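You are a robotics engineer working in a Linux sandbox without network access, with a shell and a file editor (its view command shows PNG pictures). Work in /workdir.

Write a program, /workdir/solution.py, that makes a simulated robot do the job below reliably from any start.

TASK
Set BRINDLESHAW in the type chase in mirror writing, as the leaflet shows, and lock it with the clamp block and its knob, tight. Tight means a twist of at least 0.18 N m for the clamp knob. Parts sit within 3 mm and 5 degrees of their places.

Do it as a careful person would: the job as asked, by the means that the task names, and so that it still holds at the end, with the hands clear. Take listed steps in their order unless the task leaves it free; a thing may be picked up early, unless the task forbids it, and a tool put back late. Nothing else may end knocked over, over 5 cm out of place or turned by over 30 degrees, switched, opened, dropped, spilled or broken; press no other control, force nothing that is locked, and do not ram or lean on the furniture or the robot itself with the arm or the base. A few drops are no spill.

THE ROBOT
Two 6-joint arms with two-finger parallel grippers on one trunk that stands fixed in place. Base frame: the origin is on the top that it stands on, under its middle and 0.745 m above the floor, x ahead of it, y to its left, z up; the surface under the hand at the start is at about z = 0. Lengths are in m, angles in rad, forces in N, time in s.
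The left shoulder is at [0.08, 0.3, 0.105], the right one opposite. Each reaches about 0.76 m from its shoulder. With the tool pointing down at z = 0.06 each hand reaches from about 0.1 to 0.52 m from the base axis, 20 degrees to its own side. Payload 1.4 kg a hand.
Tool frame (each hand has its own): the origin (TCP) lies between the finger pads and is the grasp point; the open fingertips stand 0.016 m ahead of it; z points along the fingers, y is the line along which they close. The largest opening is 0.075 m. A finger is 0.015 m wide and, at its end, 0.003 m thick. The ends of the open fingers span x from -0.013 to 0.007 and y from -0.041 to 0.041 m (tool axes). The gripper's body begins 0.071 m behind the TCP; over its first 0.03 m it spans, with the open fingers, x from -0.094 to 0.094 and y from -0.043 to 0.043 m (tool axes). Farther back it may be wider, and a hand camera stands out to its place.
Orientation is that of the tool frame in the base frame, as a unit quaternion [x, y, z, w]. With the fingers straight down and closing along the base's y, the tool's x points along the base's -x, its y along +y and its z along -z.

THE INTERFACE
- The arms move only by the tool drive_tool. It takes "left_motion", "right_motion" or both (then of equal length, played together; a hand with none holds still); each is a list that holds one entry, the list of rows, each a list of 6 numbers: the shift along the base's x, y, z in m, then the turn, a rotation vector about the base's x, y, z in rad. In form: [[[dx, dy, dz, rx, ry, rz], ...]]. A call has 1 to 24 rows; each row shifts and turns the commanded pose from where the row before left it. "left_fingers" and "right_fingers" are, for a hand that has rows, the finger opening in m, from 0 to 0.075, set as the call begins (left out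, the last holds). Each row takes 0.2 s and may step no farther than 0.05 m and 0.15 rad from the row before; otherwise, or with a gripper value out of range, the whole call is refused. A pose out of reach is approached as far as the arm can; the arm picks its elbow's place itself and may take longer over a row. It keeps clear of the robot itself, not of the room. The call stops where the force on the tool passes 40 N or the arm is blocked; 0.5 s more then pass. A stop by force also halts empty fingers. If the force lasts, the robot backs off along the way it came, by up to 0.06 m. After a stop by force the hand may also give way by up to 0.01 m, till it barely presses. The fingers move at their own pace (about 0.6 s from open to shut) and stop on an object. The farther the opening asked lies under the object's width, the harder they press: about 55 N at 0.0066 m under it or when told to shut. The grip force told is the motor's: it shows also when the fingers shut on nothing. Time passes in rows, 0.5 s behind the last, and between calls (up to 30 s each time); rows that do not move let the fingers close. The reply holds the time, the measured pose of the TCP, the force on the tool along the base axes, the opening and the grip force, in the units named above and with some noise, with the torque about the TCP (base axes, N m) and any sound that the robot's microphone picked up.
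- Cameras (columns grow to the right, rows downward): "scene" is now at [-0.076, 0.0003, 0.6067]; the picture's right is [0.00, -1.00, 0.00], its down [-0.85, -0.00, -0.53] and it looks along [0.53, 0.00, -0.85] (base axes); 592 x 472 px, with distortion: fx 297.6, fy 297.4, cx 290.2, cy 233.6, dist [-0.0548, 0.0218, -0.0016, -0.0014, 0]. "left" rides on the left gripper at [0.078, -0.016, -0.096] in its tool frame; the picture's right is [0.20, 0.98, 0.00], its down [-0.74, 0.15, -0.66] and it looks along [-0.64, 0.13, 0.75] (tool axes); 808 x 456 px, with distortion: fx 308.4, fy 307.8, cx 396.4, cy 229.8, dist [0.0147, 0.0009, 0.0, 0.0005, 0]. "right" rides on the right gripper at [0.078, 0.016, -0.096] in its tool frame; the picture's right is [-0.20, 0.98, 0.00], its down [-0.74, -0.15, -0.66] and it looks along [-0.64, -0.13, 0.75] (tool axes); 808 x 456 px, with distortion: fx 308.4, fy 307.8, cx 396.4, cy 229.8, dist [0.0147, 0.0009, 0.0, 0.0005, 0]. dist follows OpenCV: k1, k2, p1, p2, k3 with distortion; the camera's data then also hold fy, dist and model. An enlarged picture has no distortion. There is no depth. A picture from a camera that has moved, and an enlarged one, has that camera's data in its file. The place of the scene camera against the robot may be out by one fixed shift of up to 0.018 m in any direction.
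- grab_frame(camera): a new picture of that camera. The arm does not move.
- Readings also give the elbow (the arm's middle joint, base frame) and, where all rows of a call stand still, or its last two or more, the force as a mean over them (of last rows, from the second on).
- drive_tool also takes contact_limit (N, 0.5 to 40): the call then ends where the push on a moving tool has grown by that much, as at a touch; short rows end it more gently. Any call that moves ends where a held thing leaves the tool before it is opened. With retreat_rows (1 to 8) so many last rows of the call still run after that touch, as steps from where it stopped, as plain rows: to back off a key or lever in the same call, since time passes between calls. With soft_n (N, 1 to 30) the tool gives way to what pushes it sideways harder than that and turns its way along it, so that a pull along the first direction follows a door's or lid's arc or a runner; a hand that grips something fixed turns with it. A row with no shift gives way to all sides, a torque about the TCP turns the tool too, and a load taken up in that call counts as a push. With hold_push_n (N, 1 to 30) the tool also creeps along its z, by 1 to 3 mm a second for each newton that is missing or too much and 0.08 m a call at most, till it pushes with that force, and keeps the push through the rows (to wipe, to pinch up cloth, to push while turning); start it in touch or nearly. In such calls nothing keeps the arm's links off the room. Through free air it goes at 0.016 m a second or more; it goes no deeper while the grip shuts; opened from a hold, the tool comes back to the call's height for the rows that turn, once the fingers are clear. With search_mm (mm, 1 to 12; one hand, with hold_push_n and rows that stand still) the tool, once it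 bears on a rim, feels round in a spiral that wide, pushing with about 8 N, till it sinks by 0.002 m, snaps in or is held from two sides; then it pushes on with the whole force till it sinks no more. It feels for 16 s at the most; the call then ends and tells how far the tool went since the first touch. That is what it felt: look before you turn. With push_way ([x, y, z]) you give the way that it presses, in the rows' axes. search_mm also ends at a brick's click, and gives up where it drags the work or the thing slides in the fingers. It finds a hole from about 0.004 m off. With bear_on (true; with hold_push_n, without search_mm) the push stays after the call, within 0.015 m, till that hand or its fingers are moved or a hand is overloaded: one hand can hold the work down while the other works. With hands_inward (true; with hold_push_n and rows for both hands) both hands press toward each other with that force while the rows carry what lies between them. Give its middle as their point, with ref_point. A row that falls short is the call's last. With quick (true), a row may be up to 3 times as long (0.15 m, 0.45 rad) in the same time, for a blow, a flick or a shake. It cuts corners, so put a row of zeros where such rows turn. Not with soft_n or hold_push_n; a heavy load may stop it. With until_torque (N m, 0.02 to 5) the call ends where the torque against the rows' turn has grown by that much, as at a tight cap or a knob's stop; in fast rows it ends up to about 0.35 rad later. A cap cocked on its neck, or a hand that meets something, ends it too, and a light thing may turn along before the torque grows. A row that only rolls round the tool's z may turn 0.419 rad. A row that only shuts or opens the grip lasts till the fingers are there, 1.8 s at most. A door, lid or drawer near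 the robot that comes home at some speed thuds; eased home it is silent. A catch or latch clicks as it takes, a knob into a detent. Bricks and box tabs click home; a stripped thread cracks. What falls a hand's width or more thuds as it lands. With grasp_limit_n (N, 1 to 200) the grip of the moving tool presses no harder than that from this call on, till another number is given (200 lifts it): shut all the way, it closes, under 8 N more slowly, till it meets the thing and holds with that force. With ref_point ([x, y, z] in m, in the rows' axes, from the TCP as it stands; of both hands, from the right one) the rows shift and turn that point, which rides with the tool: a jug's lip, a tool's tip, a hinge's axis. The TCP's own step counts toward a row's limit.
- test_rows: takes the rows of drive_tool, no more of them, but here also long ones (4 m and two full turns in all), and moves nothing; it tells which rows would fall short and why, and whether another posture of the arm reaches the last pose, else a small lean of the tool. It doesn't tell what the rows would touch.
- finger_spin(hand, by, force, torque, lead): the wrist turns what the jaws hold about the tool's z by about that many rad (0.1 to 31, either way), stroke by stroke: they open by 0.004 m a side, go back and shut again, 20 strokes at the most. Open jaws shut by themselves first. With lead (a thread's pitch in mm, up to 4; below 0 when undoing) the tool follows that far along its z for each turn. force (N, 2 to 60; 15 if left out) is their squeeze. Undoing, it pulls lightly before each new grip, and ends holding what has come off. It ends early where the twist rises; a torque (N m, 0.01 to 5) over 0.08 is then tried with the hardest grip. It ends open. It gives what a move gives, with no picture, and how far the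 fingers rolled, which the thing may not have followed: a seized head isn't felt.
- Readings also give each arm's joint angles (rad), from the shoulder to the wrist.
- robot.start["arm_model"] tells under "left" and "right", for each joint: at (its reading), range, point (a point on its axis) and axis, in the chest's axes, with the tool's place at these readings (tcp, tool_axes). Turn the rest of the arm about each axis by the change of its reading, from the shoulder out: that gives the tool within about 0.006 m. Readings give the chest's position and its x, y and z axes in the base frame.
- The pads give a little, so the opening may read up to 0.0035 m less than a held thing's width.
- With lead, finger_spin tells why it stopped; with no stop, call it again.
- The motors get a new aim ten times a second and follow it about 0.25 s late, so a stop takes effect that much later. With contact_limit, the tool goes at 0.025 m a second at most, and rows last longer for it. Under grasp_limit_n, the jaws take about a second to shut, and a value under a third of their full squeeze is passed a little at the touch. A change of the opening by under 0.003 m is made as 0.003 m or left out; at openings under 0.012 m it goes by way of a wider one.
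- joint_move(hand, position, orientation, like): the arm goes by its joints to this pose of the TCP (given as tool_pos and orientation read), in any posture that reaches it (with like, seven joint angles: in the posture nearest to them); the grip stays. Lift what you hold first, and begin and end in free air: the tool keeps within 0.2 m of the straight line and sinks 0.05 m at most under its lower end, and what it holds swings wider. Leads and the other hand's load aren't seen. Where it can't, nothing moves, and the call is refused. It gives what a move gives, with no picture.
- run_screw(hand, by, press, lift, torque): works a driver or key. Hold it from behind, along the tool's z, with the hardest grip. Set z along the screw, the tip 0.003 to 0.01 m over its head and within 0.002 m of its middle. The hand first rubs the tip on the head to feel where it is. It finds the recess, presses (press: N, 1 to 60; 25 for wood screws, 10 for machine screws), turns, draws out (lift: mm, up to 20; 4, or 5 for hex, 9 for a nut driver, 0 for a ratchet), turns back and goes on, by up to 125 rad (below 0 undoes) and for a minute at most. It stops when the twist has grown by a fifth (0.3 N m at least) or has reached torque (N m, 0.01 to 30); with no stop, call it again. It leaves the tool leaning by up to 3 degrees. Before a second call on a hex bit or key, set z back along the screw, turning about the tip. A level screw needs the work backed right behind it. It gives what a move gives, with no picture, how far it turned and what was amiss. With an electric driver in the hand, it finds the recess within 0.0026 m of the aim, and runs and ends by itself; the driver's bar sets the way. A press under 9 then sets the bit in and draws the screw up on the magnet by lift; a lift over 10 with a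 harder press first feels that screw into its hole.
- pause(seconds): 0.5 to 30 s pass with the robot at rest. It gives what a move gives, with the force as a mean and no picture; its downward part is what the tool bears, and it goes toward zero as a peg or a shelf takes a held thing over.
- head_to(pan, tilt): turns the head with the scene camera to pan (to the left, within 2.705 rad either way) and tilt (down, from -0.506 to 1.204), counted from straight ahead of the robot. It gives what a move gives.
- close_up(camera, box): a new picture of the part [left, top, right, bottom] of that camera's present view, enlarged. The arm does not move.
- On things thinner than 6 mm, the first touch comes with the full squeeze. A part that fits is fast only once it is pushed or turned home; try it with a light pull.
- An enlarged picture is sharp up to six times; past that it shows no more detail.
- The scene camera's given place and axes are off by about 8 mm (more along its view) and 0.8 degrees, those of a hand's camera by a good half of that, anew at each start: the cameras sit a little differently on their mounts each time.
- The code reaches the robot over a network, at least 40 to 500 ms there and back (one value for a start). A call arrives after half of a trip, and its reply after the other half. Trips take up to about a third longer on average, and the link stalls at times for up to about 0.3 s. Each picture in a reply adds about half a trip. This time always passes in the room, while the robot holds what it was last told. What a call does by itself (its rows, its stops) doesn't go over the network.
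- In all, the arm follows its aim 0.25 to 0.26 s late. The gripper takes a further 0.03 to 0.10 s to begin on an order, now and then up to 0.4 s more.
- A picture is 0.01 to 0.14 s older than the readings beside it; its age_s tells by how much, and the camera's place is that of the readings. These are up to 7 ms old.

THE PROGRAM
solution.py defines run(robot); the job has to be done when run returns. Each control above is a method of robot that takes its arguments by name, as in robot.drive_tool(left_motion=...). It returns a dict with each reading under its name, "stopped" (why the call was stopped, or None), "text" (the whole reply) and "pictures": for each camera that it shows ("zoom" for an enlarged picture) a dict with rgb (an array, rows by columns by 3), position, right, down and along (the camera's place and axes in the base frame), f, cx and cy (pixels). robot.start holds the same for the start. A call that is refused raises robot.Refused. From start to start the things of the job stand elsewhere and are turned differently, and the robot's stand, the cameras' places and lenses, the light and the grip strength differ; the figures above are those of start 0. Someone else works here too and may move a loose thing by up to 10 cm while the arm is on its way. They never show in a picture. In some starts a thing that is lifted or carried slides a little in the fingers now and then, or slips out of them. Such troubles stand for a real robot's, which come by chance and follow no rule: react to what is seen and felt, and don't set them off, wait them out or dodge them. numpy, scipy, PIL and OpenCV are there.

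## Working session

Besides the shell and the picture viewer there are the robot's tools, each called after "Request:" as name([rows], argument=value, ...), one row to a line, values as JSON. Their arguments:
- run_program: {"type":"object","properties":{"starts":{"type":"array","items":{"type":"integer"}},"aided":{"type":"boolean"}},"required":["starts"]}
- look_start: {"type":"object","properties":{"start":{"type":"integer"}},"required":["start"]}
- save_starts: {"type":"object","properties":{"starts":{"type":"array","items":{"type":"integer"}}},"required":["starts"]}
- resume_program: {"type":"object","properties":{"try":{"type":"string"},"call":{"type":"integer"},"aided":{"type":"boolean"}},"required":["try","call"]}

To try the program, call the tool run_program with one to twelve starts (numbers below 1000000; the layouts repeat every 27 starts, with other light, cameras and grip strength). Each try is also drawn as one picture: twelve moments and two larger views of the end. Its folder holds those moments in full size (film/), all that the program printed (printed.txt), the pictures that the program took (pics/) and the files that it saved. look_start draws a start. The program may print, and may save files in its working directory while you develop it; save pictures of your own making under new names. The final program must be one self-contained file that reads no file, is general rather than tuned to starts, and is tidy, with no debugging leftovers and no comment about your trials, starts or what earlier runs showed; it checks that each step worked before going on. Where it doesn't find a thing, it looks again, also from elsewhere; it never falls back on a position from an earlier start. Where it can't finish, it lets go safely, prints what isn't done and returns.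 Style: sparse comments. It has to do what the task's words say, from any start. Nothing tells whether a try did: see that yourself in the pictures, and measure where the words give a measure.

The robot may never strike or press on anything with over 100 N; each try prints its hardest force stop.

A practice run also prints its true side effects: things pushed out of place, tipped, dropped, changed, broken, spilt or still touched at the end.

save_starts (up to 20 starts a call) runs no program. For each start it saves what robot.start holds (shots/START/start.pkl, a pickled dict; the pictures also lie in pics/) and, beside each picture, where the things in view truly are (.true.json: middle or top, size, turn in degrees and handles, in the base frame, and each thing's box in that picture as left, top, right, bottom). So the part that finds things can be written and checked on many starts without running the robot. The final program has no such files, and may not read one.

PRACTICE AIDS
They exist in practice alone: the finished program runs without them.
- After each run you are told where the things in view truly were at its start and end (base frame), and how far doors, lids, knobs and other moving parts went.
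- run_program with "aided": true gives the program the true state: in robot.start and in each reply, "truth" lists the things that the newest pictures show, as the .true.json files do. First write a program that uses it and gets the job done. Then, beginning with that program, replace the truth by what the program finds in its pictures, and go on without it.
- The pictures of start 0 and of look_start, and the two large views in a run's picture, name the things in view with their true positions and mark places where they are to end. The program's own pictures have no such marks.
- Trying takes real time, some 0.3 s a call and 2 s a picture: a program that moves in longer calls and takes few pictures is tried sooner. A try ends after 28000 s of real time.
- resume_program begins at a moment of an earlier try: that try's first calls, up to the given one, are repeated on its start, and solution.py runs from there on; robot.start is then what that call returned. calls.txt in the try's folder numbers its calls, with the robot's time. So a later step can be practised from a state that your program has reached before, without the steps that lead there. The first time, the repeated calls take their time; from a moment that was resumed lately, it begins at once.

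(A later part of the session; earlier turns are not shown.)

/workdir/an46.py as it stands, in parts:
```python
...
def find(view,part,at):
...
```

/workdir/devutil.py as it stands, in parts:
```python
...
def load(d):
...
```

```bash
cd /workdir && cat src/kin.py && cat an56.py && python3 an56.py runs/027_start58 right 606 626 | cut -c1-200 | tail -40
```

```text
import math
from collections import Counter, namedtuple
from contextlib import suppress
from copy import copy
from functools import lru_cache
from itertools import islice, permutations, takewhile

import cv2
import numpy as np
from scipy.ndimage import gaussian_filter1d, maximum_filter1d
from scipy.spatial.transform import Rotation

MM = 0.001
SIDE = {"left": 1.0, "right": -1.0}
SHOULDER_R, SHOULDER_Z = 0.02, 0.105
UPPER, FORE, FORE_BEND, WRIST = 0.264, 0.25224, 0.2402, 0.0739
TCP_X, TCP_Z = 0.0441, 0.1663
Q_LOW = np.array([-2.583, -1.535, 0.26, -1.535, 0.035, -2.059])
Q_HIGH = np.array([3.019, 2.059, 3.054, 1.535, 3.106, 2.059])


def rot(v):
    return cv2.Rodrigues(np.asarray(v, float))[0]


def rotvec(m):
    return Rotation.from_matrix(m[:3, :3]).as_rotvec()


def pose(p=(0, 0, 0), r=(0, 0, 0)):
    t = np.eye(4)
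    t[:3, :3] = r if np.ndim(r) == 2 else rot(r)
    t[:3, 3] = p
    return t


def inv(t):
    return pose(-t[:3, :3].T @ t[:3, 3], t[:3, :3].T)


def apply(t, p):
    return np.asarray(p, float) @ t[:3, :3].T + t[:3, 3]


def chain(hand, q):
    s = SIDE[hand]
    base = pose((0.06, 0.3 * s, SHOULDER_Z), (0, 0, -s * q[0]))
    upper = base @ pose((SHOULDER_R, 0, 0), (0, q[1], 0))
    fore = upper @ pose((0, 0, UPPER), (0, q[2], 0))
    wrist = fore @ pose((-FORE * math.sin(FORE_BEND), 0, FORE * math.cos(FORE_BEND)), (0, q[3], 0))
    swing = wrist @ pose((0, 0, WRIST), (-s * (q[4] - math.pi / 2), 0, 0))
    roll = swing @ pose(r=(0, 0, -s * q[5]))
    return base, upper, fore, wrist, swing, roll, roll @ pose((TCP_X, 0, TCP_Z))


def forward(hand, q):
    return chain(hand, q)[-1]


def inverse(hand, t):
    """The joints for a tool pose; the arm is stretched out if the pose is beyond its reach."""
    s = SIDE[hand]
    w = apply(t, (-TCP_X, 0, -TCP_Z)) - (0.06, 0.3 * s, SHOULDER_Z)
    heading = math.atan2(w[1], w[0])
    m = rot((0, 0, -heading)) @ t[:3, :3]
    pitch = math.atan2(m[0, 2], m[2, 2]) % (2 * math.pi)
    swing = -math.asin(np.clip(m[1, 2], -1, 1))
    roll = math.atan2(m[1, 0], m[1, 1])
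    r = math.hypot(w[0], w[1]) - SHOULDER_R - WRIST * math.sin(pitch)
    z = w[2] - WRIST * math.cos(pitch)
    c = np.clip((r * r + z * z - UPPER ** 2 - FORE ** 2) / (2 * UPPER * FORE), -1, 1)
    bend = math.acos(c)
    lift = math.atan2(r, z) - math.atan2(FORE * math.sin(bend), UPPER + FORE * c)
    elbow = bend + FORE_BEND
    return np.array([-s * heading, lift, elbow, pitch - lift - elbow, math.pi / 2 - s * swing, -s * roll])
exec(open('dev.py').read())
import sys,pickle
d,hand,a,b=sys.argv[1],sys.argv[2],int(sys.argv[3]),int(sys.argv[4])
np.set_printoptions(precision=1,suppress=True,linewidth=190,floatmode='fixed')
cmd=None
with open(d+'/log.pkl','rb') as f:
    while True:
        try: n,name,args,r=pickle.load(f)
        except Exception: break
        if name=='joint_move' and args['hand']==hand:
            cmd=pose(args['position'],Rotation.from_quat(args['orientation']).as_matrix())
        if name=='drive_tool' and hand+'_motion' in args and cmd is not None:
            rows=args[hand+'_motion'][0]
            for row in rows: cmd=pose(cmd[:3,3]+row[:3],rot(row[3:])@cmd[:3,:3])
            m=pose(r[hand+'_tool_pos'],Rotation.from_quat(r[hand+'_orientation']).as_matrix())
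            if a<=n<=b: print(n,len(rows),{k:v for k,v in args.items() if 'motion' not in k},(cmd-m)[:3,3]*1e3,(inverse(hand,cmd)-inverse(hand,m))*1e3,inverse(hand,m)*57.3,r['stopped'] or '',[k for k in r if len(k)>28])
606 20 {} [-0.7  3.4 -2.2] [  7.0  47.1 -69.6  46.2  10.4  13.5] [ 72.5  35.5  63.1  71.5  74.7 -54.6]  ["right joints allow a turn about the tool's z of"]
610 7 {} [-1.9  2.6  5.7] [  7.1  14.9 -47.0  35.4   4.8  10.5] [ 72.7  36.3  68.2  66.2  76.1 -54.4]  ["right joints allow a turn about the tool's z of"]
611 7 {} [-1.7  2.3  5.9] [  7.5  13.2 -45.1  34.5   7.7  11.1] [ 72.5  36.6  67.9  66.4  75.7 -54.6]  ["right joints allow a turn about the tool's z of"]
612 7 {} [-1.7  2.5  4.4] [  7.9   6.2 -27.6  17.1   8.2  11.0] [ 72.3  37.2  66.8  67.6  75.6 -54.7]  ["right joints allow a turn about the tool's z of"]
615 7 {} [-1.6  1.8  4.5] [  8.2  11.1 -36.3  27.8  10.6   9.1] [ 72.4  37.3  66.4  67.8  76.0 -53.9]  ["right joints allow a turn about the tool's z of"]
616 7 {} [-1.2  1.9  4.2] [  5.5   9.9 -33.1  24.5   4.9   4.6] [ 72.5  37.5  66.0  68.2  76.3 -53.7]  ["right joints allow a turn about the tool's z of"]
617 7 {} [-1.8  1.4  5.4] [  5.3  12.0 -41.3  34.3   2.8  10.3] [ 72.5  37.5  66.5  67.8  76.3 -54.2]  ["right joints allow a turn about the tool's z of"]
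620 7 {} [-1.9  2.7  4.6] [  7.4  10.3 -35.2  23.0   5.7  13.3] [ 72.4  37.7  65.9  68.9  76.5 -54.4]  ["right joints allow a turn about the tool's z of"]
621 7 {} [-1.8  2.9  4.3] [  6.4  11.7 -36.2  23.8   2.4   7.5] [ 72.4  37.6  66.0  68.9  76.6 -54.0]  ["right joints allow a turn about the tool's z of"]
622 7 {} [-1.4  1.9  2.9] [  4.8  11.0 -29.7  20.8   2.3   7.2] [ 72.5  37.7  65.6  69.2  76.5 -54.1]  ["right joints allow a turn about the tool's z of"]
625 7 {} [-1.3  2.3  4.1] [  4.1  14.6 -40.3  29.2   0.0   5.9] [ 72.3  37.8  65.6  69.3  76.2 -54.3]  ["right joints allow a turn about the tool's z of"]
626 7 {} [-1.3  2.4  2.5] [  6.5  14.2 -33.5  21.7   6.5   9.3] [ 72.1  37.9  65.3  69.8  75.7 -54.6]  ["right joints allow a turn about the tool's z of"]
```

```bash
cd /workdir && python3 an56.py runs/027_start58 right 0 606 | awk '$2==7' | cut -c1-135 | tail -32; python3 an56.py runs/027_start58 right 596 609 | cut -c1-170; grep -h "at grasp" runs/027_start*/notes.txt | sed 's/.*\] \[//; s/\]//' | awk '{for(i=1;i<=6;i++){v=$i<0?-$i:$i; if(v>m[i])m[i]=v; s[i]+=$i*$i}; n++} END {for(i=1;i<=6;i++) printf "%s/%.1f ", m[i], sqrt(s[i]/n); print n}'
```

```text
266 7 {} [-1.6 -1.1 -3.9] [ 7.2  5.8  9.8 -6.9  8.3  7.9] [71.2 19.1 97.2 64.6 89.0 -6.0]  ["right joints allow a turn about the tool's
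269 7 {} [-1.6 -1.8 -2.5] [ 5.8  2.9  8.1 -1.5  6.9  7.6] [71.7 18.9 97.7 63.5 89.5 -5.6]  ["right joints allow a turn about the tool's
270 7 {} [-1.0 -1.4 -3.6] [ 5.5  8.0  6.2 -2.4  8.2  4.6] [71.7 18.5 97.9 63.7 89.4 -5.4]  ["right joints allow a turn about the tool's
287 7 {} [-1.5 -0.7 -3.8] [ 4.2  4.9 11.7 -9.5 11.5  4.1] [  7.7  19.4  99.5  63.0  89.8 -68.5]  ["right joints allow a turn about the 
288 7 {} [-2.1 -0.1 -5.5] [ 6.2 12.7  9.0 -6.2 11.8  8.7] [  7.6  18.9  99.7  62.7  89.8 -68.8]  ["right joints allow a turn about the 
290 7 {} [-0.3  0.2 -4.3] [ 7.2 14.9  1.1 -4.6 13.8 11.5] [  7.9  19.2 100.1  62.7  89.8 -68.9]  ["right joints allow a turn about the 
291 7 {} [-1.6  0.2 -3.4] [ 4.3 12.1  0.2  3.0  6.5  5.8] [  8.1  19.4  99.9  62.3  90.3 -68.4]  ["right joints allow a turn about the 
301 7 {} [-0.7 -1.1 -4.5] [ 4.6 13.0  2.9 -1.0  8.8  6.7] [71.5 22.5 92.8 65.7 88.4 -6.2]  ["right joints allow a turn about the tool's
351 7 {'right_fingers': 0.045} [ 1.8  2.6 -1.0] [  0.1  12.8 -14.6   3.0   2.0 -10.6] [ 65.8  26.9  80.6  73.6  89.2 -52.4]  ["right jo
353 7 {} [-1.4 -0.7 -4.7] [ 5.5 14.7  0.1  1.5  6.6  4.2] [ 65.4  27.4  88.0  65.7  89.3 -52.4]  ["right joints allow a turn about the 
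355 7 {} [-1.6 -1.7 -4.9] [ 3.6  9.1  8.6 -3.9  4.3  6.7] [ 65.6  27.5  87.7  65.8  89.2 -52.6]  ["right joints allow a turn about the 
356 7 {} [-2.1 -1.3 -5.4] [ 7.1 12.6  6.3 -2.8  8.7 11.1] [ 65.3  27.2  88.0  65.6  88.9 -52.9]  ["right joints allow a turn about the 
358 7 {} [-1.7 -1.2 -5.3] [ 6.8 14.4  3.5 -0.9  9.8 10.5] [ 65.4  27.0  88.3  65.4  88.8 -52.8]  ["right joints allow a turn about the 
368 7 {} [-0.9 -1.9 -4.2] [ 1.4  7.0  9.3 -3.8  2.2  4.1] [71.9 25.0 88.9 67.0 88.9 -5.5]  ["right joints allow a turn about the tool's
369 7 {} [-0.7 -0.8 -5.4] [ 4.1 14.1  4.2 -3.8  7.8  8.2] [71.7 24.5 89.3 66.9 88.4 -5.9]  ["right joints allow a turn about the tool's
386 7 {} [-1.6  0.3 -5.1] [ 4.9 14.0  1.5  0.0  6.7  5.5] [ 17.3  23.4  92.7  60.1  80.7 -58.4]  ["right joints allow a turn about the 
387 7 {} [-1.5 -0.3 -5.2] [ 5.4 14.2  1.8 -0.2 11.5  6.8] [ 17.3  23.4  92.5  60.1  80.4 -58.6]  ["right joints allow a turn about the 
389 7 {} [-2.2  0.5 -5.7] [ 9.2 11.8  7.5 -5.7 14.7 12.9] [ 17.3  23.6  92.2  60.5  80.3 -58.8]  ["right joints allow a turn about the 
390 7 {} [-2.3 -0.5 -4.9] [ 5.0  8.7  8.5 -3.7 10.4  6.6] [ 17.6  23.8  92.2  60.3  80.7 -58.3]  ["right joints allow a turn about the 
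392 7 {} [-2.2 -0.1 -6.1] [ 7.5 13.4  6.9 -3.6 13.6  6.4] [ 17.4  23.5  92.4  60.3  80.5 -58.4]  ["right joints allow a turn about the 
406 7 {} [0.4 2.1 8.4] [  3.8 -17.0  -9.7   3.3   3.9   2.8] [59.1 24.2 82.9 74.4 99.3 90.9]  ["right joints allow a turn about the too
410 7 {} [-0.6  0.5 -6.2] [ 4.8 15.4  2.1 -5.7  6.2 10.0] [54.5 24.9 91.9 64.0 90.3 86.3]  ["right joints allow a turn about the tool's
411 7 {} [-0.3  0.1 -5.2] [  3.0   7.0  10.1 -13.2   4.9   7.4] [54.6 25.4 91.3 64.4 90.2 86.5]  ["right joints allow a turn about the 
413 7 {} [-1.6 -1.5 -5.3] [  3.9   1.9  17.9 -13.9   6.1   3.6] [54.8 25.7 90.9 64.2 90.1 86.9]  ["right joints allow a turn about the 
414 7 {} [-1.5 -0.2 -6.7] [ 6.6 12.8  7.4 -7.3  8.4 11.6] [54.6 24.9 91.7 63.7 89.9 86.3]  ["right joints allow a turn about the tool's
425 7 {} [-0.6 -1.1 -5.2] [ 1.1 13.2  4.1 -2.2  3.0  8.4] [72.5 30.0 81.5 71.3 89.4 -5.4]  ["right joints allow a turn about the tool's
426 7 {} [-0.7 -1.5 -4.3] [ 2.3  9.8  5.5 -1.5  6.5 11.4] [72.3 30.3 81.3 71.4 89.1 -5.5]  ["right joints allow a turn about the tool's
427 7 {} [ 0.1 -0.5 -3.2] [ 3.2 11.6 -2.2  2.1  9.3  4.3] [72.2 30.1 81.8 71.3 89.0 -5.1]  ["right joints allow a turn about the tool's
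596 7 {} [-1.4  0.9 -3.0] [21.1 27.1 -3.5 -7.1 12.0 21.5] [ 54.4 -25.3 142.5  57.2  72.6 -69.7]  ["right joints allow a turn about the 
597 7 {} [-0.5  0.8 -2.9] [18.4 24.9 -2.7 -9.2 14.3 22.0] [ 54.7 -25.0 142.3  57.2  72.7 -69.6]  ["right joints allow a turn about the 
599 7 {} [-0.7  1.4 -3.5] [16.5 36.1 -6.7 -7.9  9.4 17.8] [ 55.4 -25.1 142.1  57.2  73.2 -68.9]  ["right joints allow a turn about the 
600 7 {} [-0.6  0.3 -2.9] [19.8 28.8 -5.4 -5.3 17.3 24.0] [ 55.4 -24.5 141.9  57.0  72.7 -69.1]  ["right joints allow a turn about the 
596 7 {} [-1.4  0.9 -3.0] [21.1 27.1 -3.5 -7.1 12.0 21.5] [ 54.4 -25.3 142.5  57.2  72.6 -69.7]  ["right joints allow a turn about the tool's z of"]
597 7 {} [-0.5  0.8 -2.9] [18.4 24.9 -2.7 -9.2 14.3 22.0] [ 54.7 -25.0 142.3  57.2  72.7 -69.6]  ["right joints allow a turn about the tool's z of"]
599 7 {} [-0.7  1.4 -3.5] [16.5 36.1 -6.7 -7.9  9.4 17.8] [ 55.4 -25.1 142.1  57.2  73.2 -68.9]  ["right joints allow a turn about the tool's z of"]
600 7 {} [-0.6  0.3 -2.9] [19.8 28.8 -5.4 -5.3 17.3 24.0] [ 55.4 -24.5 141.9  57.0  72.7 -69.1]  ["right joints allow a turn about the tool's z of"]
602 5 {} [-0.2  0.5 -2.9] [13.0 33.9 -8.3 -5.0 11.6 18.1] [ 56.1 -23.0 145.1  52.4  73.3 -68.5]  ["right joints allow a turn about the tool's z of"]
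603 5 {'right_fingers': 0.021} [ 0.1  0.6 -2.8] [ 9.5 33.1 -8.2 -5.0  8.8 13.0] [ 56.3 -23.0 145.1  52.4  73.5 -68.2]  ["right joints allow a turn about the tool's z of"]
604 6 {} [0.7 2.8 4.3] [ 13.6  15.9 -25.9  11.8   8.9  16.4] [ 56.0 -26.9 134.8  65.9  73.2 -68.7]  ["right joints allow a turn about the tool's z of"]
606 20 {} [-0.7  3.4 -2.2] [  7.0  47.1 -69.6  46.2  10.4  13.5] [ 72.5  35.5  63.1  71.5  74.7 -54.6]  ["right joints allow a turn about the tool's z of"]
8.1/2.0 10.9/3.2 9.8/2.5 7.2/2.0 6.4/2.2 9.9/2.9 92
```

```bash
cd /workdir && ls runs/027_start58 | grep -v "^fit_0[0-5]" | head -30; ls runs/027_start58/film; cat src/solids.py
```

```text
calls.txt
film
film.png
fit_0601_knob_0.jpg
fit_0605_knob_0.jpg
fit_0608_chase_0.jpg
fit_0608_chase_1.jpg
fit_0609_knob_0.jpg
fit_0614_chase_0.jpg
fit_0614_chase_1.jpg
fit_0614_knob_0.jpg
fit_0619_chase_0.jpg
fit_0619_chase_1.jpg
fit_0619_knob_0.jpg
fit_0624_chase_0.jpg
fit_0624_chase_1.jpg
fit_0624_knob_0.jpg
fit_0629_chase_0.jpg
fit_0629_chase_1.jpg
fit_0629_knob_0.jpg
fit_0634_chase_0.jpg
fit_0634_chase_1.jpg
fit_0634_knob_0.jpg
fit_0639_chase_0.jpg
fit_0639_chase_1.jpg
fit_0639_knob_0.jpg
fit_0644_chase_0.jpg
fit_0644_chase_1.jpg
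fit_0644_knob_0.jpg
fit_0649_chase_0.jpg
00_0s.png
01_38s.png
02_78s.png
03_136s.png
04_220s.png
05_340s.png
06_499s.png
07_617s.png
08_761s.png
09_989s.png
10_1222s.png
11_1365s.png


# Solids are boxes (frame, low corner, high corner).
CARD_WIDTH, CARD_SLANT, CARD_FOOT, CARD_HEIGHT = 0.42, 0.297, 0.0965, 0.265
CARD_FACE = pose((0, -CARD_FOOT, 0), (-math.acos(CARD_HEIGHT / CARD_SLANT), 0, 0))
MAST = [(np.eye(4), (-0.05, -0.05, 0), (0.05, 0.05, 0.045)),
        (pose(r=(0, -0.33, 0)), (-0.025, -0.022, 0), (0.04, 0.022, 0.5))]
LINKS = ((0, (-0.045, -0.04, -0.105), (0.055, 0.04, 0.04)),
         (1, (-0.036, -0.04, 0), (0.036, 0.04, 0.17)),
         (1, (-0.04, -0.052, 0.17), (0.04, 0.052, 0.30)),
         (2, (-0.09, -0.045, -0.03), (0.0, 0.045, 0.10)),
         (2, (-0.092, -0.038, 0.10), (-0.028, 0.038, 0.275)),
         (3, (-0.035, -0.04, 0), (0.065, 0.04, 0.10)),
         (6, (-0.078, -0.034, -0.15), (-0.01, 0.034, -0.08)),
         (6, (-0.094, -0.045, -0.101), (0.01, 0.045, -0.06)),
         (6, (0.01, -0.034, -0.122), (0.1, 0.034, -0.078)))


def card_solids(t):
    return [(t @ CARD_FACE, (-CARD_WIDTH / 2, 0, 0), (CARD_WIDTH / 2, 0.05, CARD_SLANT)),
            (t, (-CARD_WIDTH / 2, 0, 0), (CARD_WIDTH / 2, CARD_FOOT, 0.19))]


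def arm_solids(hand, q, opening):
    frames = chain(hand, q)
    side = opening / 2
    return [(frames[k], low, high) for k, low, high in LINKS] + [
        (frames[6], (-0.062, -side - 0.034, -0.08), (0.007, side + 0.034, -0.035)),
        (frames[6], (-0.04, -side - 0.016, -0.035), (0.007, side + 0.016, -0.008)),
        (frames[6], (-0.018, -side - 0.007, -0.008), (0.007, side + 0.007, 0.016))]


def grown(solids, by):
    return [(frame, np.subtract(low, by), np.add(high, by)) for frame, low, high in solids]


def solids_of(name, t):
    if name == "card":
        return card_solids(t)
    if name == "chase":
        walls = [(t @ pose(r=(0, 0, a)), low, (CHASE_END, WALL_OUT, WALL_TOP)) for a in (0, math.pi)
                 for low in ((-CHASE_END, WALL_IN, 0), (CHANNEL_END, -WALL_OUT, 0))]
        return [(t, (-CHASE_END, -CHASE_SIDE, 0), (CHASE_END, CHASE_SIDE, FLOOR)), *walls,
                (t, (STUD_X - STUD_R, -STUD_R, 0), (STUD_X + STUD_R, STUD_R, STUD_TOP))]
    x, y, z = size_of(name)
    if name in WIDTH:
        return [(t, (-x / 2, -y / 2, 0), (x / 2, y / 2, SHOULDER)),
                (t, (1.5 * MM - x / 2, 2.2 * MM - y / 2, SHOULDER), (x / 2 - 1.5 * MM, y / 2 - 2.2 * MM, z))]
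    return [(t, (-x / 2, -y / 2, 0), (x / 2, y / 2, z))]


@lru_cache(None)
def skin(low, high):
    sides = [np.linspace(a, b, int((b - a) / 0.035) + 2) for a, b in zip(low, high)]
    p = np.stack(np.meshgrid(*sides), -1).reshape(-1, 3)
    return p[((p == low) | (p == high)).any(1)]


def points_of(solids):
    return np.vstack([apply(frame, skin(tuple(low), tuple(high))) for frame, low, high in solids])


def distance(points, solids):
    """The least distance from the points to the solids; below zero inside one."""
    least = 1.0
    for frame, low, high in solids:
        p = (points - frame[:3, 3]) @ frame[:3, :3]
        out = np.maximum(low - p, p - high)
        least = min(least, (np.linalg.norm(np.maximum(out, 0), axis=1) + np.minimum(out.max(1), 0)).min())
    return least
```

```bash
cd /workdir && cat > an58.py <<'E'
import pickle,sys
d=sys.argv[1]; ns=set(map(int,sys.argv[2:]))
with open(d+'/log.pkl','rb') as f:
    while True:
        try: n,name,args,r=pickle.load(f)
        except Exception: break
        if n in ns and name!='note': print(n,name,{k:v for k,v in args.items() if 'motion' not in k},'\n',r['text'][:900],'\n')
E
python3 an58.py runs/027_start58 452; python3 an56.py runs/027_start58 right 425 600 | cut -c1-135 | head -24; grep -n "STOPPED\|reset aim" runs/027_start58/notes.txt | cut -c1-160 | head -20
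```

```text
452 drive_tool {} 
 t: 624.2
left_tool_pos: [0.2555, 0.3315, 0.0806]
left_orientation: [0.601, 0.775, -0.124, 0.151]
left_force: [1.4, -0.6, -1.6]
left_ft_torque: [0.01, 0.01, 0.02]
left_gripper_width: 0.0133
left_grip_force: 0.0
left_joint angles: [-0.276, -0.264, 0.0, 2.213, 1.213, 1.18, -1.597]
left_elbow: [0.0131, 0.2869, 0.36]
right_tool_pos: [0.1755, -0.45, 0.1575]
right_orientation: [0.455, 0.891, 0.002, -0.004]
right_force: [0.9, 0.5, 0.6]
right_ft_torque: [-0.01, 0.03, 0.0]
right_gripper_width: 0.075
right_grip_force: 0.0
right_joint angles: [-0.92, -0.134, 0.0, 1.822, 1.461, 1.571, 0.024]
right_elbow: [0.051, -0.2881, 0.3671]
left joints allow a turn about the tool's z of: [0.349, -4.014]
chest position: [0.0, -0.0, 0.1049]
chest axes: [[1.0, 0.0, 0.0], [0.0, 1.0, 0.0], [0.0, 0.0, 1.0]]
head pan, tilt: [0.798, 1.052]
stopped in row 5 (left hand): the held thing left the tool; the commanded pose is 

425 7 {} [-0.6 -1.1 -5.2] [ 1.1 13.2  4.1 -2.2  3.0  8.4] [72.5 30.0 81.5 71.3 89.4 -5.4]  ["right joints allow a turn about the tool's
426 7 {} [-0.7 -1.5 -4.3] [ 2.3  9.8  5.5 -1.5  6.5 11.4] [72.3 30.3 81.3 71.4 89.1 -5.5]  ["right joints allow a turn about the tool's
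427 7 {} [ 0.1 -0.5 -3.2] [ 3.2 11.6 -2.2  2.1  9.3  4.3] [72.2 30.1 81.8 71.3 89.0 -5.1]  ["right joints allow a turn about the tool's
430 4 {} [-0.6 -1.0 -3.9] [ 3.2 13.7 -1.9  3.6  5.7  2.7] [72.5 30.6 83.9 68.3 89.8 -4.5]  ["right joints allow a turn about the tool's
431 4 {} [-0.4 -3.9  2.6] [ -0.6 -12.1   9.0   8.3   0.7 -10.5] [72.4 29.4 85.7 67.2 89.7 -4.7]  ["right joints allow a turn about the 
432 3 {} [-1.0 -4.7  2.8] [-0.8 -7.2  2.7 18.6  0.5 -2.9] [72.4 29.0 86.4 67.1 89.7 -4.7]  ["right joints allow a turn about the tool's
433 2 {} [ 0.0 -0.4  1.1] [ 0.2  1.3 -5.6  8.1  1.0 -0.4] [72.3 29.0 86.4 66.9 89.7 -4.7]  ["right joints allow a turn about the tool's
436 2 {} [0.3 0.1 0.6] [-0.5  1.3 -4.2  4.0  0.4 -0.7] [72.2 29.0 86.4 66.9 89.7 -4.7]  ["right joints allow a turn about the tool's z 
437 4 {'right_fingers': 0.030199999999999998} [0.2 0.0 0.6] [ 0.9  0.3 -2.7  3.0  3.1  0.7] [72.2 29.1 86.3 66.9 89.6 -4.8]  ["right jo
438 6 {} [0.7 1.2 8.0] [ -1.3 -18.7  -8.9   4.3  -0.7   0.8] [72.2 28.3 77.8 76.9 89.6 -4.8]  ["right joints allow a turn about the too
439 2 {'right_fingers': 0.075} [-0.1 -0.3  0.9] [ 0.1 -0.5 -2.6  4.1  0.4  1.0] [72.1 28.4 77.7 76.9 89.6 -4.9]  ["right joints allow a
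442 24 {} [-4.0  1.7  1.9] [-5.1 -9.4  3.6 13.1 -8.0 -0.4] [-21.3   2.3  97.5  81.1  90.0  -0.5]  ["right joints allow a turn about the
443 9 {} [-0.8  2.6 -0.3] [ -6.7  -2.5   5.0   5.8 -13.1   0.4] [-52.7  -7.5 104.3  83.7  89.9   1.3]  ["right joints allow a turn abou
454 4 {'grasp_limit_n': 200, 'right_fingers': 0.075} [-0.3  2.4 -0.1] [ -7.4  -1.5   3.2   5.7 -15.7  -0.3] [-52.7  -7.6 104.4  83.7  9
593 24 {'right_fingers': 0.053000000000000005} [-1.6  3.9 -2.7] [18.5 20.5 -0.6 -8.1 -5.1  5.4] [ 41.8 -25.5 131.6  68.6  75.3 -61.8]  
594 4 {'right_fingers': 0.053000000000000005} [-1.6  3.4 -0.9] [17.9 17.7 -5.8 -5.0 -2.0  5.3] [ 53.9 -27.9 135.5  66.4  72.9 -70.1]  [
596 7 {} [-1.4  0.9 -3.0] [21.1 27.1 -3.5 -7.1 12.0 21.5] [ 54.4 -25.3 142.5  57.2  72.6 -69.7]  ["right joints allow a turn about the 
597 7 {} [-0.5  0.8 -2.9] [18.4 24.9 -2.7 -9.2 14.3 22.0] [ 54.7 -25.0 142.3  57.2  72.7 -69.6]  ["right joints allow a turn about the 
599 7 {} [-0.7  1.4 -3.5] [16.5 36.1 -6.7 -7.9  9.4 17.8] [ 55.4 -25.1 142.1  57.2  73.2 -68.9]  ["right joints allow a turn about the 
600 7 {} [-0.6  0.3 -2.9] [19.8 28.8 -5.4 -5.3 17.3 24.0] [ 55.4 -24.5 141.9  57.0  72.7 -69.1]  ["right joints allow a turn about the 
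48:21 reset aim True [ 0.8  0.0 -0.0 -0.0 -0.0  0.8]
50:23 reset aim True [ 0.5  0.0 -0.0 -0.0 -0.0  0.5]
245:147 STOPPED stopped in row 11 (left hand): the held thing left the tool; the commanded pose is now the measured one [ 902.4  295.0 -250.8 -267.0   90.4  731
251:153 reset aim True [0.0 0.0 0.0 0.0 0.0 0.0]
371:239 STOPPED stopped in row 6 (right hand): the held thing left the tool; the commanded pose is now the measured one [ 687.3 -138.3  143.3  -93.7   93.6  683
377:247 reset aim True [-1.3 -0.4  0.9 -0.0 -2.0 -1.3]
625:452 STOPPED stopped in row 5 (left hand): the held thing left the tool; the commanded pose is now the measured one [  5.1 -13.5 -19.2  12.7   4.4  11.7]
631:458 reset aim True [0.0 0.0 0.0 0.0 0.0 0.0]
1069:845 STOPPED stopped in row 13 (left hand): the torque grew by the amount asked; the commanded pose is now the measured one [   41.7  -184.8   156.1    81.4
1078:862 reset aim True [ 0.2 -0.2  0.6 -2.1  1.0  0.3]
```

```bash
cd /workdir && sed "s|^        if name=='drive_tool' and hand|        if name=='drive_tool' and r['stopped'] and hand+'_motion' not in args: cmd=pose(r[hand+'_tool_pos'],Rotation.from_quat(r[hand+'_orientation']).as_matrix()); print('reset',n)\n&|" an56.py > an59.py; python3 an59.py runs/027_start58 right 590 627 | cut -c1-135
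```

```text
reset 147
reset 452
593 24 {'right_fingers': 0.053000000000000005} [-1.3  1.7 -2.6] [  8.3  -1.1  11.0 -11.3  -5.5  -6.4] [ 41.8 -25.5 131.6  68.6  75.3 -6
594 4 {'right_fingers': 0.053000000000000005} [-1.3  1.2 -0.8] [ 6.4 -5.9  6.6 -6.2 -4.9 -7.3] [ 53.9 -27.9 135.5  66.4  72.9 -70.1]  [
596 7 {} [-1.1 -1.3 -2.9] [10.4  1.7 10.5 -8.5  9.7  9.6] [ 54.4 -25.3 142.5  57.2  72.6 -69.7]  ["right joints allow a turn about the 
597 7 {} [-0.2 -1.4 -2.8] [  7.9  -0.4  11.3 -10.7  12.1  10.2] [ 54.7 -25.0 142.3  57.2  72.7 -69.6]  ["right joints allow a turn abou
599 7 {} [-0.4 -0.8 -3.4] [ 6.3 10.7  7.5 -9.8  7.3  6.4] [ 55.4 -25.1 142.1  57.2  73.2 -68.9]  ["right joints allow a turn about the 
600 7 {} [-0.3 -1.9 -2.8] [ 9.7  3.5  8.8 -7.3 15.2 12.7] [ 55.4 -24.5 141.9  57.0  72.7 -69.1]  ["right joints allow a turn about the 
602 5 {} [ 0.1 -1.7 -2.8] [ 3.2  7.9  6.7 -7.3  9.7  7.0] [ 56.1 -23.0 145.1  52.4  73.3 -68.5]  ["right joints allow a turn about the 
603 5 {'right_fingers': 0.021} [ 0.4 -1.6 -2.7] [-0.4  7.2  6.8 -7.2  6.9  1.8] [ 56.3 -23.0 145.1  52.4  73.5 -68.2]  ["right joints a
604 6 {} [1.0 0.6 4.4] [  3.4  -7.7 -13.1   9.6   6.6   5.0] [ 56.0 -26.9 134.8  65.9  73.2 -68.7]  ["right joints allow a turn about t
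606 20 {} [-0.4  1.2 -2.1] [  6.0  16.5 -19.3  11.0  12.9  11.1] [ 72.5  35.5  63.1  71.5  74.7 -54.6]  ["right joints allow a turn abo
610 7 {} [-1.6  0.4  5.8] [  6.1 -13.1  -1.3   2.1   7.2   7.8] [ 72.7  36.3  68.2  66.2  76.1 -54.4]  ["right joints allow a turn abou
611 7 {} [-1.4  0.1  6.0] [  6.5 -14.8   0.7   1.2  10.1   8.4] [ 72.5  36.6  67.9  66.4  75.7 -54.6]  ["right joints allow a turn abou
612 7 {} [-1.4  0.3  4.5] [  6.8 -21.8  18.4 -16.3  10.6   8.3] [ 72.3  37.2  66.8  67.6  75.6 -54.7]  ["right joints allow a turn abou
615 7 {} [-1.3 -0.4  4.6] [  7.2 -17.3  10.2  -5.8  13.2   6.4] [ 72.4  37.3  66.4  67.8  76.0 -53.9]  ["right joints allow a turn abou
616 7 {} [-0.9 -0.3  4.3] [  4.5 -18.5  13.6  -9.1   7.5   1.9] [ 72.5  37.5  66.0  68.2  76.3 -53.7]  ["right joints allow a turn abou
617 7 {} [-1.5 -0.8  5.5] [  4.3 -16.5   5.4   0.6   5.3   7.6] [ 72.5  37.5  66.5  67.8  76.3 -54.2]  ["right joints allow a turn abou
620 7 {} [-1.6  0.5  4.7] [  6.4 -18.2  11.6 -10.6   8.2  10.5] [ 72.4  37.7  65.9  68.9  76.5 -54.4]  ["right joints allow a turn abou
621 7 {} [-1.5  0.7  4.4] [  5.4 -16.8  10.5  -9.8   5.0   4.7] [ 72.4  37.6  66.0  68.9  76.6 -54.0]  ["right joints allow a turn abou
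622 7 {} [-1.1 -0.3  3.0] [  3.8 -17.5  17.0 -12.7   4.9   4.5] [ 72.5  37.7  65.6  69.2  76.5 -54.1]  ["right joints allow a turn abou
625 7 {} [-1.0  0.1  4.2] [  3.0 -14.2   6.9  -4.6   2.5   3.2] [ 72.3  37.8  65.6  69.3  76.2 -54.3]  ["right joints allow a turn abou
626 7 {} [-1.0  0.2  2.6] [  5.4 -14.5  13.6 -12.1   8.9   6.6] [ 72.1  37.9  65.3  69.8  75.7 -54.6]  ["right joints allow a turn abou
627 7 {} [-1.4  0.4  2.8] [  7.5 -13.3  10.7 -10.3  12.3  10.5] [ 72.0  37.8  65.4  69.6  75.6 -54.8]  ["right joints allow a turn abou
reset 845
```

```bash
cd /workdir && python3 an59.py runs/027_start58 right 645 712 | cut -c1-135 | awk 'NR<8 || $1>688'; python3 - <<'E'
import pickle
with open('/workdir/runs/027_start58/log.pkl','rb') as f:
    while True:
        try: n,name,args,r=pickle.load(f)
        except Exception: break
        if n in (604,606,610,611,620) and name!='note': print(n,name,r['text'][r['text'].find('right_tool_pos'):][:800].replace('\n',' | '),'\n')
E
sed -n 800,822p runs/027_start58/notes.txt | cut -c1-130
```

```text
reset 147
reset 452
645 7 {} [-1.6  0.2  3.2] [  7.8 -14.9  11.8 -10.4  12.7  11.8] [ 72.2  37.7  66.0  69.2  76.0 -54.7]  ["right joints allow a turn abou
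646 7 {} [-1.1 -0.1  1.1] [  6.2 -13.5  17.9 -14.9  10.7   4.3] [ 72.3  37.6  65.6  69.4  76.1 -54.2]  ["right joints allow a turn abou
647 7 {} [-2.1  0.6  2.9] [  6.9 -10.2   5.4  -5.0   6.2   7.8] [ 72.2  37.5  66.3  68.8  76.4 -54.5]  ["right joints allow a turn abou
651 5 {} [-0.5  0.8 -0.4] [ 2.0  3.9 -4.8  1.3  1.1  2.0] [ 72.2  37.6  58.5  77.0  76.4 -54.7]  ["right joints allow a turn about the 
652 4 {} [-0.6  1.7  7.5] [  5.0 -14.7  -5.2  -2.0   7.9   8.1] [ 72.5  37.1  60.9  73.1  78.0 -44.6]  ["right joints allow a turn abou
691 7 {} [-2.4 -0.3  2.2] [  4.5 -11.9  10.8  -6.9   1.0  12.8] [ 72.4  36.2  68.6  65.2  78.3 -44.5]  ["right joints allow a turn abou
692 7 {} [-0.9  0.0  1.7] [  1.2 -10.2  10.2  -9.0  -0.2   9.1] [ 72.7  36.1  68.6  65.4  78.3 -44.1]  ["right joints allow a turn abou
693 7 {} [-1.8  1.0  2.3] [ 1.9 -5.7  0.6 -2.7 -5.2  9.4] [ 72.5  35.8  69.1  65.0  78.5 -44.2]  ["right joints allow a turn about the 
697 5 {} [-1.1 -0.2 -0.4] [-0.3  2.4 -2.3  3.7 -5.9  3.8] [ 72.5  35.9  61.4  72.9  78.6 -44.4]  ["right joints allow a turn about the 
698 4 {} [-1.6  1.1  3.3] [ -0.3  -7.8  -0.1   0.5 -12.5  -2.9] [ 61.4  35.5  67.5  69.3  76.5 -56.0]  ["right joints allow a turn abou
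701 5 {} [-2.2  0.6 -7.5] [  0.4  14.2   6.8  -9.4 -12.3  -1.5] [ 61.9  35.8  75.5  60.8  76.7 -55.8]  ["right joints allow a turn abou
702 5 {} [-2.6 -1.1 -6.3] [  0.2  11.4   6.5  -2.2 -10.1  -1.6] [ 61.6  36.4  77.5  57.9  76.4 -55.8]  ["right joints allow a turn abou
703 2 {} [-1.2 -1.6 -2.5] [-2.6  4.5  2.5  3.8 -8.5 -1.1] [ 61.5  35.9  78.4  57.1  76.4 -55.8]  ["right joints allow a turn about the 
704 4 {'right_fingers': 0.0376} [-0.7 -1.9 -2.6] [-4.0  4.5  2.8  3.8 -8.7 -2.5] [ 61.6  35.9  78.4  57.1  76.4 -55.7]  ["right joints 
705 8 {} [0.3 2.6 9.4] [ -0.8  -7.6 -24.4  14.2  -7.3   2.7] [ 61.5  34.5  69.0  68.9  76.3 -55.9]  ["right joints allow a turn about t
707 24 {} [-4.6  1.0  0.3] [ -9.9 -12.9  12.4   4.5  -3.3   3.7] [-31.9   0.7  97.8  80.2  88.5  -9.0]  ["right joints allow a turn abo
708 6 {} [-2.4  1.7 -0.8] [ -6.6 -10.3  12.6  -1.5   0.2  10.3] [-51.8  -5.5 102.8  84.5  90.4   1.4]  ["right joints allow a turn abou
reset 845
604 drive_tool right_tool_pos: [0.1436, -0.1605, 0.0769] | right_orientation: [0.879, -0.452, -0.139, -0.069] | right_force: [0.7, -0.7, -1.9] | right_ft_torque: [0.01, -0.03, 0.02] | right_gripper_width: 0.0277 | right_grip_force: 49.5 | right_joint angles: [0.977, -0.471, 0.0, 2.353, 1.152, 1.279, -1.197] | right_elbow: [0.004, -0.383, 0.3399] | right joints allow a turn about the tool's z of: [3.665, -0.698] | chest position: [0.0, -0.0, 0.1049] | chest axes: [[1.0, 0.0, 0.0], [0.0, 1.0, 0.0], [0.0, 0.0, 1.0]] | head pan, tilt: [0.798, 1.052] 

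606 drive_tool right_tool_pos: [0.1842, 0.1236, 0.0982] | right_orientation: [0.889, -0.43, -0.144, -0.064] | right_force: [-2.1, -4.3, -1.6] | right_ft_torque: [0.05, 0.02, 0.02] | right_gripper_width: 0.0276 | right_grip_force: 49.2 | right_joint angles: [1.265, 0.62, 0.0, 1.101, 1.25, 1.306, -0.953] | right_elbow: [0.1119, -0.135, 0.3201] | right joints allow a turn about the tool's z of: [3.142, -1.047] | chest position: [0.0, -0.0, 0.1049] | chest axes: [[1.0, 0.0, 0.0], [0.0, 1.0, 0.0], [0.0, 0.0, 1.0]] | head pan, tilt: [0.798, 1.052] 

610 drive_tool right_tool_pos: [0.1868, 0.1241, 0.0693] | right_orientation: [0.89, -0.432, -0.132, -0.06] | right_force: [0.9, 1.5, 0.2] | right_ft_torque: [0.03, 0.04, 0.05] | right_gripper_width: 0.0276 | right_grip_force: 49.6 | right_joint angles: [1.267, 0.635, 0.0, 1.187, 1.159, 1.326, -0.949] | right_elbow: [0.113, -0.1309, 0.317] | right joints allow a turn about the tool's z of: [3.142, -1.047] | chest position: [0.0, -0.0, 0.1049] | chest axes: [[1.0, 0.0, 0.0], [0.0, 1.0, 0.0], [0.0, 0.0, 1.0]] | head pan, tilt: [0.798, 1.052] 

611 drive_tool right_tool_pos: [0.1875, 0.1242, 0.0684] | right_orientation: [0.89, -0.432, -0.135, -0.058] | right_force: [1.9, 3.7, 0.0] | right_ft_torque: [-0.23, 0.03, 0.07] | right_gripper_width: 0.0276 | right_grip_force: 49.4 | right_joint angles: [1.264, 0.639, 0.0, 1.185, 1.159, 1.319, -0.955] | right_elbow: [0.1141, -0.131, 0.317] | right joints allow a turn about the tool's z of: [3.142, -1.047] | chest position: [0.0, -0.0, 0.1049] | chest axes: [[1.0, 0.0, 0.0], [0.0, 1.0, 0.0], [0.0, 0.0, 1.0]] | head pan, tilt: [0.798, 1.052] 

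620 drive_tool right_tool_pos: [0.1897, 0.1206, 0.0693] | right_orientation: [0.889, -0.437, -0.126, -0.046] | right_force: [2.9, 4.6, 0.3] | right_ft_torque: [-0.03, -0.01, 0.02] | right_gripper_width: 0.0277 | right_grip_force: 49.2 | right_joint angles: [1.262, 0.66, 0.0, 1.148, 1.204, 1.335, -0.949] | right_elbow: [0.115, -0.1272, 0.3139] | right joints allow a turn about the tool's z of: [3.142, -1.047] | chest position: [0.0, -0.0, 0.1049] | chest axes: [[1.0, 0.0, 0.0], [0.0, 1.0, 0.0], [0.0, 0.0, 1.0]] | head pan, tilt: [0.798, 1.052] 

592 route right 0 27 0.025
595 follow knob 0.94 0.93 81 [-0.9  4.1  1.4 -0.3  0.3 -0.2]
595    truth knob [  2.9  -5.6   0.1 -74.8] 
596 settle [ 0.9 -2.3  0.8] [ 8.0  8.0 -6.7 -5.6  4.7  8.0]
597 settle [ 0.5 -1.5  0.7] [ 8.0  8.0 -3.5 -5.1  5.2  8.0]
598 follow knob 0.97 0.96 81 [-0.3  1.7  0.8 -0.7  0.1 -0.0]
598    truth knob [  3.1  -5.3   0.1 -75.1] 
599 settle [ 0.8 -1.4  1.3] [ 7.2  8.0 -5.9 -2.2 -1.9  4.2]
600 settle [0.5 0.5 0.7] [ 7.5  8.0 -2.4  1.7  6.7  8.0]
601 follow knob 0.96 0.96 82 [-0.0  0.8  0.2 -0.5  0.0  0.1]
601    truth knob [  3.2  -5.3   0.1 -75.0] 
602 at grasp [-0.5  0.2 -0.5  0.4 -0.1 -0.3] [ 8.1 10.9 -9.8  0.6  4.8  8.2]
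603 gripped 0.0277 49.8
605 held knob 1 0.83 67 [-0.3  1.0  0.4 -0.4  0.1  0.2]
605 route right 0 19 0.025
608 follow chase 0.78 0.88 232 [ 0.9  0.6  1.4  0.8  0.5 -0.2]
608    truth chase [-5.1 -0.3  0.2  1.4] 
609 held knob 1 0.7 67 [-0.1  0.3 -0.2  1.1 -0.0 -0.1]
610 settle [-2.4  0.5 -3.5] [-8.0  8.0 -8.0  8.0 -8.0 -8.0]
611 settle [-1.7  0.6 -4.3] [-4.7  8.0 -8.0  8.0 -2.3 -4.5]
612 settle [-1.0  0.1 -3.6] [-2.4  1.8 -8.0  8.0 -0.9 -2.7]
614 held knob 1 0.77 65 [-0.0  0.2 -0.1  0.4 -0.0  0.7]
614 follow chase 0.76 0.96 203 [ 0.9  0.3  1.2  0.7  0.2 -0.1]
```

View /workdir/runs/027_start58/fit_0624_chase_1.jpg

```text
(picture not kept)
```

```bash
cd /workdir && sed -n 672,712p runs/027_start59/notes.txt | grep -v "truth" | cut -c1-170; python3 an56.py runs/027_start59 left 500 535 | cut -c1-220; python3 an58.py runs/027_start59 510 | tail -8
```

```text
501 follow chase 0.79 0.75 372 [ 0.4  0.3 -0.1 -0.0 -0.1 -0.0]
501 IN CHASE [-0.3  0.2 31.2] [1.2 0.7 1.6]
503 block down [-82.8   0.4  13.1]
509 follow chase 0.8 0.68 564 [ 0.5 -0.3  0.2 -0.3 -0.3  0.4]
509 follow block 0.94 0.86 78 [ 0.1 -0.1  0.8  0.0 -0.5  0.2]
509 SET block [ 0.1 -0.0  0.4  0.3 -0.3  0.4]
509 direct knob left 0.8 [1.6 2.7 0.0]
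509 route left 0 14 0.021
510 STOPPED left hand out of reach, approached as far as the arm can [-10.9 -17.9  23.3 -17.4  23.0  57.0]
510 TROUBLE left hand out of reach, approached as far as the arm can
513 direct knob left 0.85 [ 2.2 -2.2 -0.0]
514 reset aim True [-1.2 -0.1 -0.5 -0.6 -2.5 -1.3]
514 route left 2 40 0.016
517 follow knob 0.12 0.09 81 [ 0.9  0.7 -0.5  0.2 -0.2  0.2]
519 verify left knob 0.83 0.81 164 [-1.0  0.7 -1.0  0.1  0.1 -3.4]
519 MOVED 57 knob
520 STOPPED left hand out of reach, approached as far as the arm can [ 25.0  37.4  69.2 -67.0  37.3  41.4]
520 TROUBLE left hand out of reach, approached as far as the arm can
523 direct knob left 0.91 [ 1.6 -2.7 -0.0]
524 reset aim True [ 0.7  1.2 -0.2 -1.1 -0.0  0.7]
524 route left 0 6 0.016
526 follow knob 0.94 0.93 81 [ 0.0  0.1 -0.2  0.1  0.3 -0.4]
527 settle [-0.1  0.1 -0.0] [ 0.7 -1.0  0.5 -0.5  0.4  1.7]
528 follow knob 0.98 0.97 82 [0.7 0.4 0.2 0.0 0.1 0.1]
529 at grasp [-0.2 -0.5 -1.2  0.2 -0.1  0.0] [ 1.2 -4.3 -1.1 -0.6 -1.0  3.5]
530 gripped 0.0268 32.1
532 held knob 1 0.94 66 [-0.5 -0.3  0.1 -0.0 -0.0 -0.8]
532 route left 0 10 0.022
535 follow chase 0.79 0.79 262 [-0.0  1.1  0.6 -0.0  0.5 -0.1]
536 held knob 1 0.74 66 [ 0.0  0.0 -0.1  0.0  0.0  0.1]
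537 settle [-0.4 -0.6  1.5] [ 0.0  6.7 -0.5 -1.3  4.2  0.3]
538 settle [-0.5 -0.7 -0.0] [-3.2  0.5 -0.7 -0.2  0.1 -2.9]
539 settle [ 0.5 -1.7  0.0] [-2.3 -3.5  3.6  0.4  2.1 -8.0]
541 held knob 1 0.76 64 [-0.1 -0.3  0.2 -0.3  0.0 -0.0]
502 5 {} [-0.3  0.1 -2.4] [ 0.5  4.5  6.3 -8.1  0.1  2.6] [  28.1   -6.8  125.6   71.6   69.3 -106.6]  ["left joints allow a turn about the tool's z of"]
503 7 {} [-1.8  0.1 -4.2] [  4.5   4.7  14.1 -14.6   0.6   3.5] [  27.8   -5.5  128.8   67.0   69.4 -106.6]  ["left joints allow a turn about the tool's z of"]
504 2 {} [ 0.7 -0.7  0.8] [ 0.7 -2.4 -1.8 -1.4 -1.0  2.8] [  27.9   -5.5  128.8   67.1   69.4 -106.6]  ["left joints allow a turn about the tool's z of"]
505 4 {'left_fingers': 0.0303} [ 0.5 -0.6  0.9] [ 0.8 -3.5 -1.3 -0.9 -1.0  2.8] [  27.8   -5.5  128.8   67.0   69.4 -106.6]  ["left joints allow a turn about the tool's z of"]
506 6 {} [ 2.5 -2.0  3.7] [  1.9  -1.0 -15.3   3.9  -1.5   3.4] [  27.8   -8.5  120.7   77.9   69.4 -106.6]  ["left joints allow a turn about the tool's z of"]
507 2 {'left_fingers': 0.075} [-0.7 -0.4  0.2] [ 1.8 -1.2  0.4  0.7 -2.1  3.4] [  27.7   -8.6  120.6   77.9   69.4 -106.7]  ["left joints allow a turn about the tool's z of"]
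510 15 {'left_fingers': 0.053000000000000005} [-3.1  4.3 -3.1] [-11.2 -18.1  23.6 -17.4  23.0  56.7] [ 11.9 -25.6 135.5  74.7  88.0 -55.0]  ['left hand out of reach, approached as far as the arm can', "left joints allow 
511 4 {'grasp_limit_n': 200, 'left_fingers': 0.063} [-3.0  4.0 -3.3] [ -7.6 -15.9  23.6 -17.7  23.7  55.9] [ 11.7 -25.7 135.5  74.7  88.0 -54.9]  ["left joints allow a turn about the tool's z of"]
512 4 {} [-1.3  4.0  1.3] [-15.0 -15.2   3.2  -2.1  18.7  41.9] [ 12.0 -26.8 131.4  79.3  88.1 -53.9]  ["left joints allow a turn about the tool's z of"]
515 24 {'left_fingers': 0.053000000000000005} [ 2.5  1.0 -0.3] [-2.0  6.1 -7.1 -0.6  6.8 12.5] [ 6.7 10.7 86.5 83.2 89.5 41.3]  ["left joints allow a turn about the tool's z of"]
516 17 {'left_fingers': 0.053000000000000005} [-2.7 -0.2 -0.8] [ -5.2 -12.4   9.1   3.8   1.7   3.0] [-21.3 -28.2 137.4  74.4  89.5  65.0]  ["left joints allow a turn about the tool's z of"]
520 7 {} [ -6.4   1.2 -22.1] [ 24.7  37.3  69.3 -67.0  37.4  41.1] [-16.6 -30.4 142.8  70.0  87.6  68.7]  ['left hand out of reach, approached as far as the arm can', "left joints allow a turn about the tool's z of"]
521 4 {'grasp_limit_n': 200, 'left_fingers': 0.063} [-12.3   1.0 -23.2] [ 31.0  37.2  73.2 -48.7  51.0  41.4] [-16.9 -30.4 142.6  68.9  86.8  68.7]  ["left joints allow a turn about the tool's z of"]
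522 5 {} [ -1.9   2.5 -17.0] [ 24.1  18.4  53.7 -49.5  38.0  40.5] [-16.9 -31.8 134.6  78.4  86.7  68.8]  ["left joints allow a turn about the tool's z of"]
525 7 {'left_fingers': 0.053000000000000005} [-0.5  1.4 -1.9] [ -2.6   3.9   5.4  -7.0   4.8 -12.7] [-10.3 -25.1 136.2  73.4  89.4  45.8]  ["left joints allow a turn about the tool's z of"]
527 7 {} [-0.5 -0.3 -2.4] [ 6.8  2.8  8.0 -8.2  5.7 13.6] [-10.7 -22.9 143.5  64.1  89.4  45.3]  ["left joints allow a turn about the tool's z of"]
529 5 {} [-1.2 -0.4 -3.2] [  1.6   8.3  10.1 -11.3   0.9   4.6] [-10.7 -21.5 146.3  59.5  89.4  45.4]  ["left joints allow a turn about the tool's z of"]
530 5 {'left_fingers': 0.021} [-0.3  0.0 -2.0] [-1.3  7.6  5.0 -8.1 -0.2  1.6] [-10.5 -21.4 146.6  59.3  89.4  45.5]  ["left joints allow a turn about the tool's z of"]
531 6 {} [0.7 0.5 2.9] [-3.7 -5.4 -9.7  8.2 -1.0 -4.2] [-10.2 -25.2 135.9  73.3  89.4  46.0]  ["left joints allow a turn about the tool's z of"]
533 11 {} [ 1.2 -2.5  0.6] [11.4 -3.9 -2.0 -7.5  3.8 -0.8] [ 25.9  -0.1 112.3  72.6  89.6  15.4]  ["left joints allow a turn about the tool's z of"]
right_gripper_width: 0.0746
right_grip_force: 0.0
right_joint angles: [-0.904, -0.134, 0.0, 1.824, 1.501, 1.567, -0.086]
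right_elbow: [0.0501, -0.2881, 0.367]
left joints allow a turn about the tool's z of: [0.524, -0.698]
chest position: [-0.0, -0.0, 0.1051]
chest axes: [[1.0, 0 
```

```bash
cd /workdir && cat ed.py build.sh final.py && grep -n "release(\|Fit(" src/job.py src/sight.py src/track.py src/world.py
```

```text
def sub(f, a, b, n=1):
    f = '/workdir/src/' + f
    s = open(f).read()
    assert s.count(a) == n, (f, a, s.count(a))
    open(f, 'w').write(s.replace(a, b))
#!/bin/sh
cd /workdir/src && cat kin.py view.py track.py models.py solids.py find.py world.py sight.py "$@" devlog.py > ../solution.py && cd .. && python3 -c "import ast;ast.parse(open('solution.py').read())"
"""Builds the delivered file: the sources without the development notes."""
import re,ast,sys
src=''.join(open(f'/workdir/src/{f}.py').read() for f in 'kin view track models solids find world sight plan job'.split())
lines=src.split('\n')
tree=ast.parse(src); drop=set()
def dev(n): return isinstance(n,ast.Expr) and isinstance(n.value,ast.Call) and getattr(n.value.func,'id','') in ('note','show','check','devend')
for n in ast.walk(tree):
    if dev(n) or isinstance(n,ast.If) and not n.orelse and all(map(dev,n.body)):
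        drop|=set(range(n.lineno-1,n.end_lineno))
out='\n'.join(l for k,l in enumerate(lines) if k not in drop)
ast.parse(out)
assert not re.search(r'\b(note|show|check|devend|state)\(|\bLOG\b|\* U\b',out)
open(sys.argv[1] if len(sys.argv)>1 else '/workdir/solution.py','w').write(out)
print(len(out.split('\n')),'lines; longest',max(map(len,out.split('\n'))))
src/job.py:237:    def release(self, arm, level):
src/job.py:269:        self.release(arm, 0)
src/job.py:348:        self.release(arm, FLOOR)
src/job.py:409:        self.release(arm, STUD_TOP - PITCH)
src/track.py:109:            return Fit(first, np.zeros((6, 6)), np.zeros(6), 0.0, 0.0, count)
src/track.py:142:    return Fit(t, info, prior @ difference(first, t, pivot), found.mean(), ends.sum() / max(len(ends), 8), count)
```

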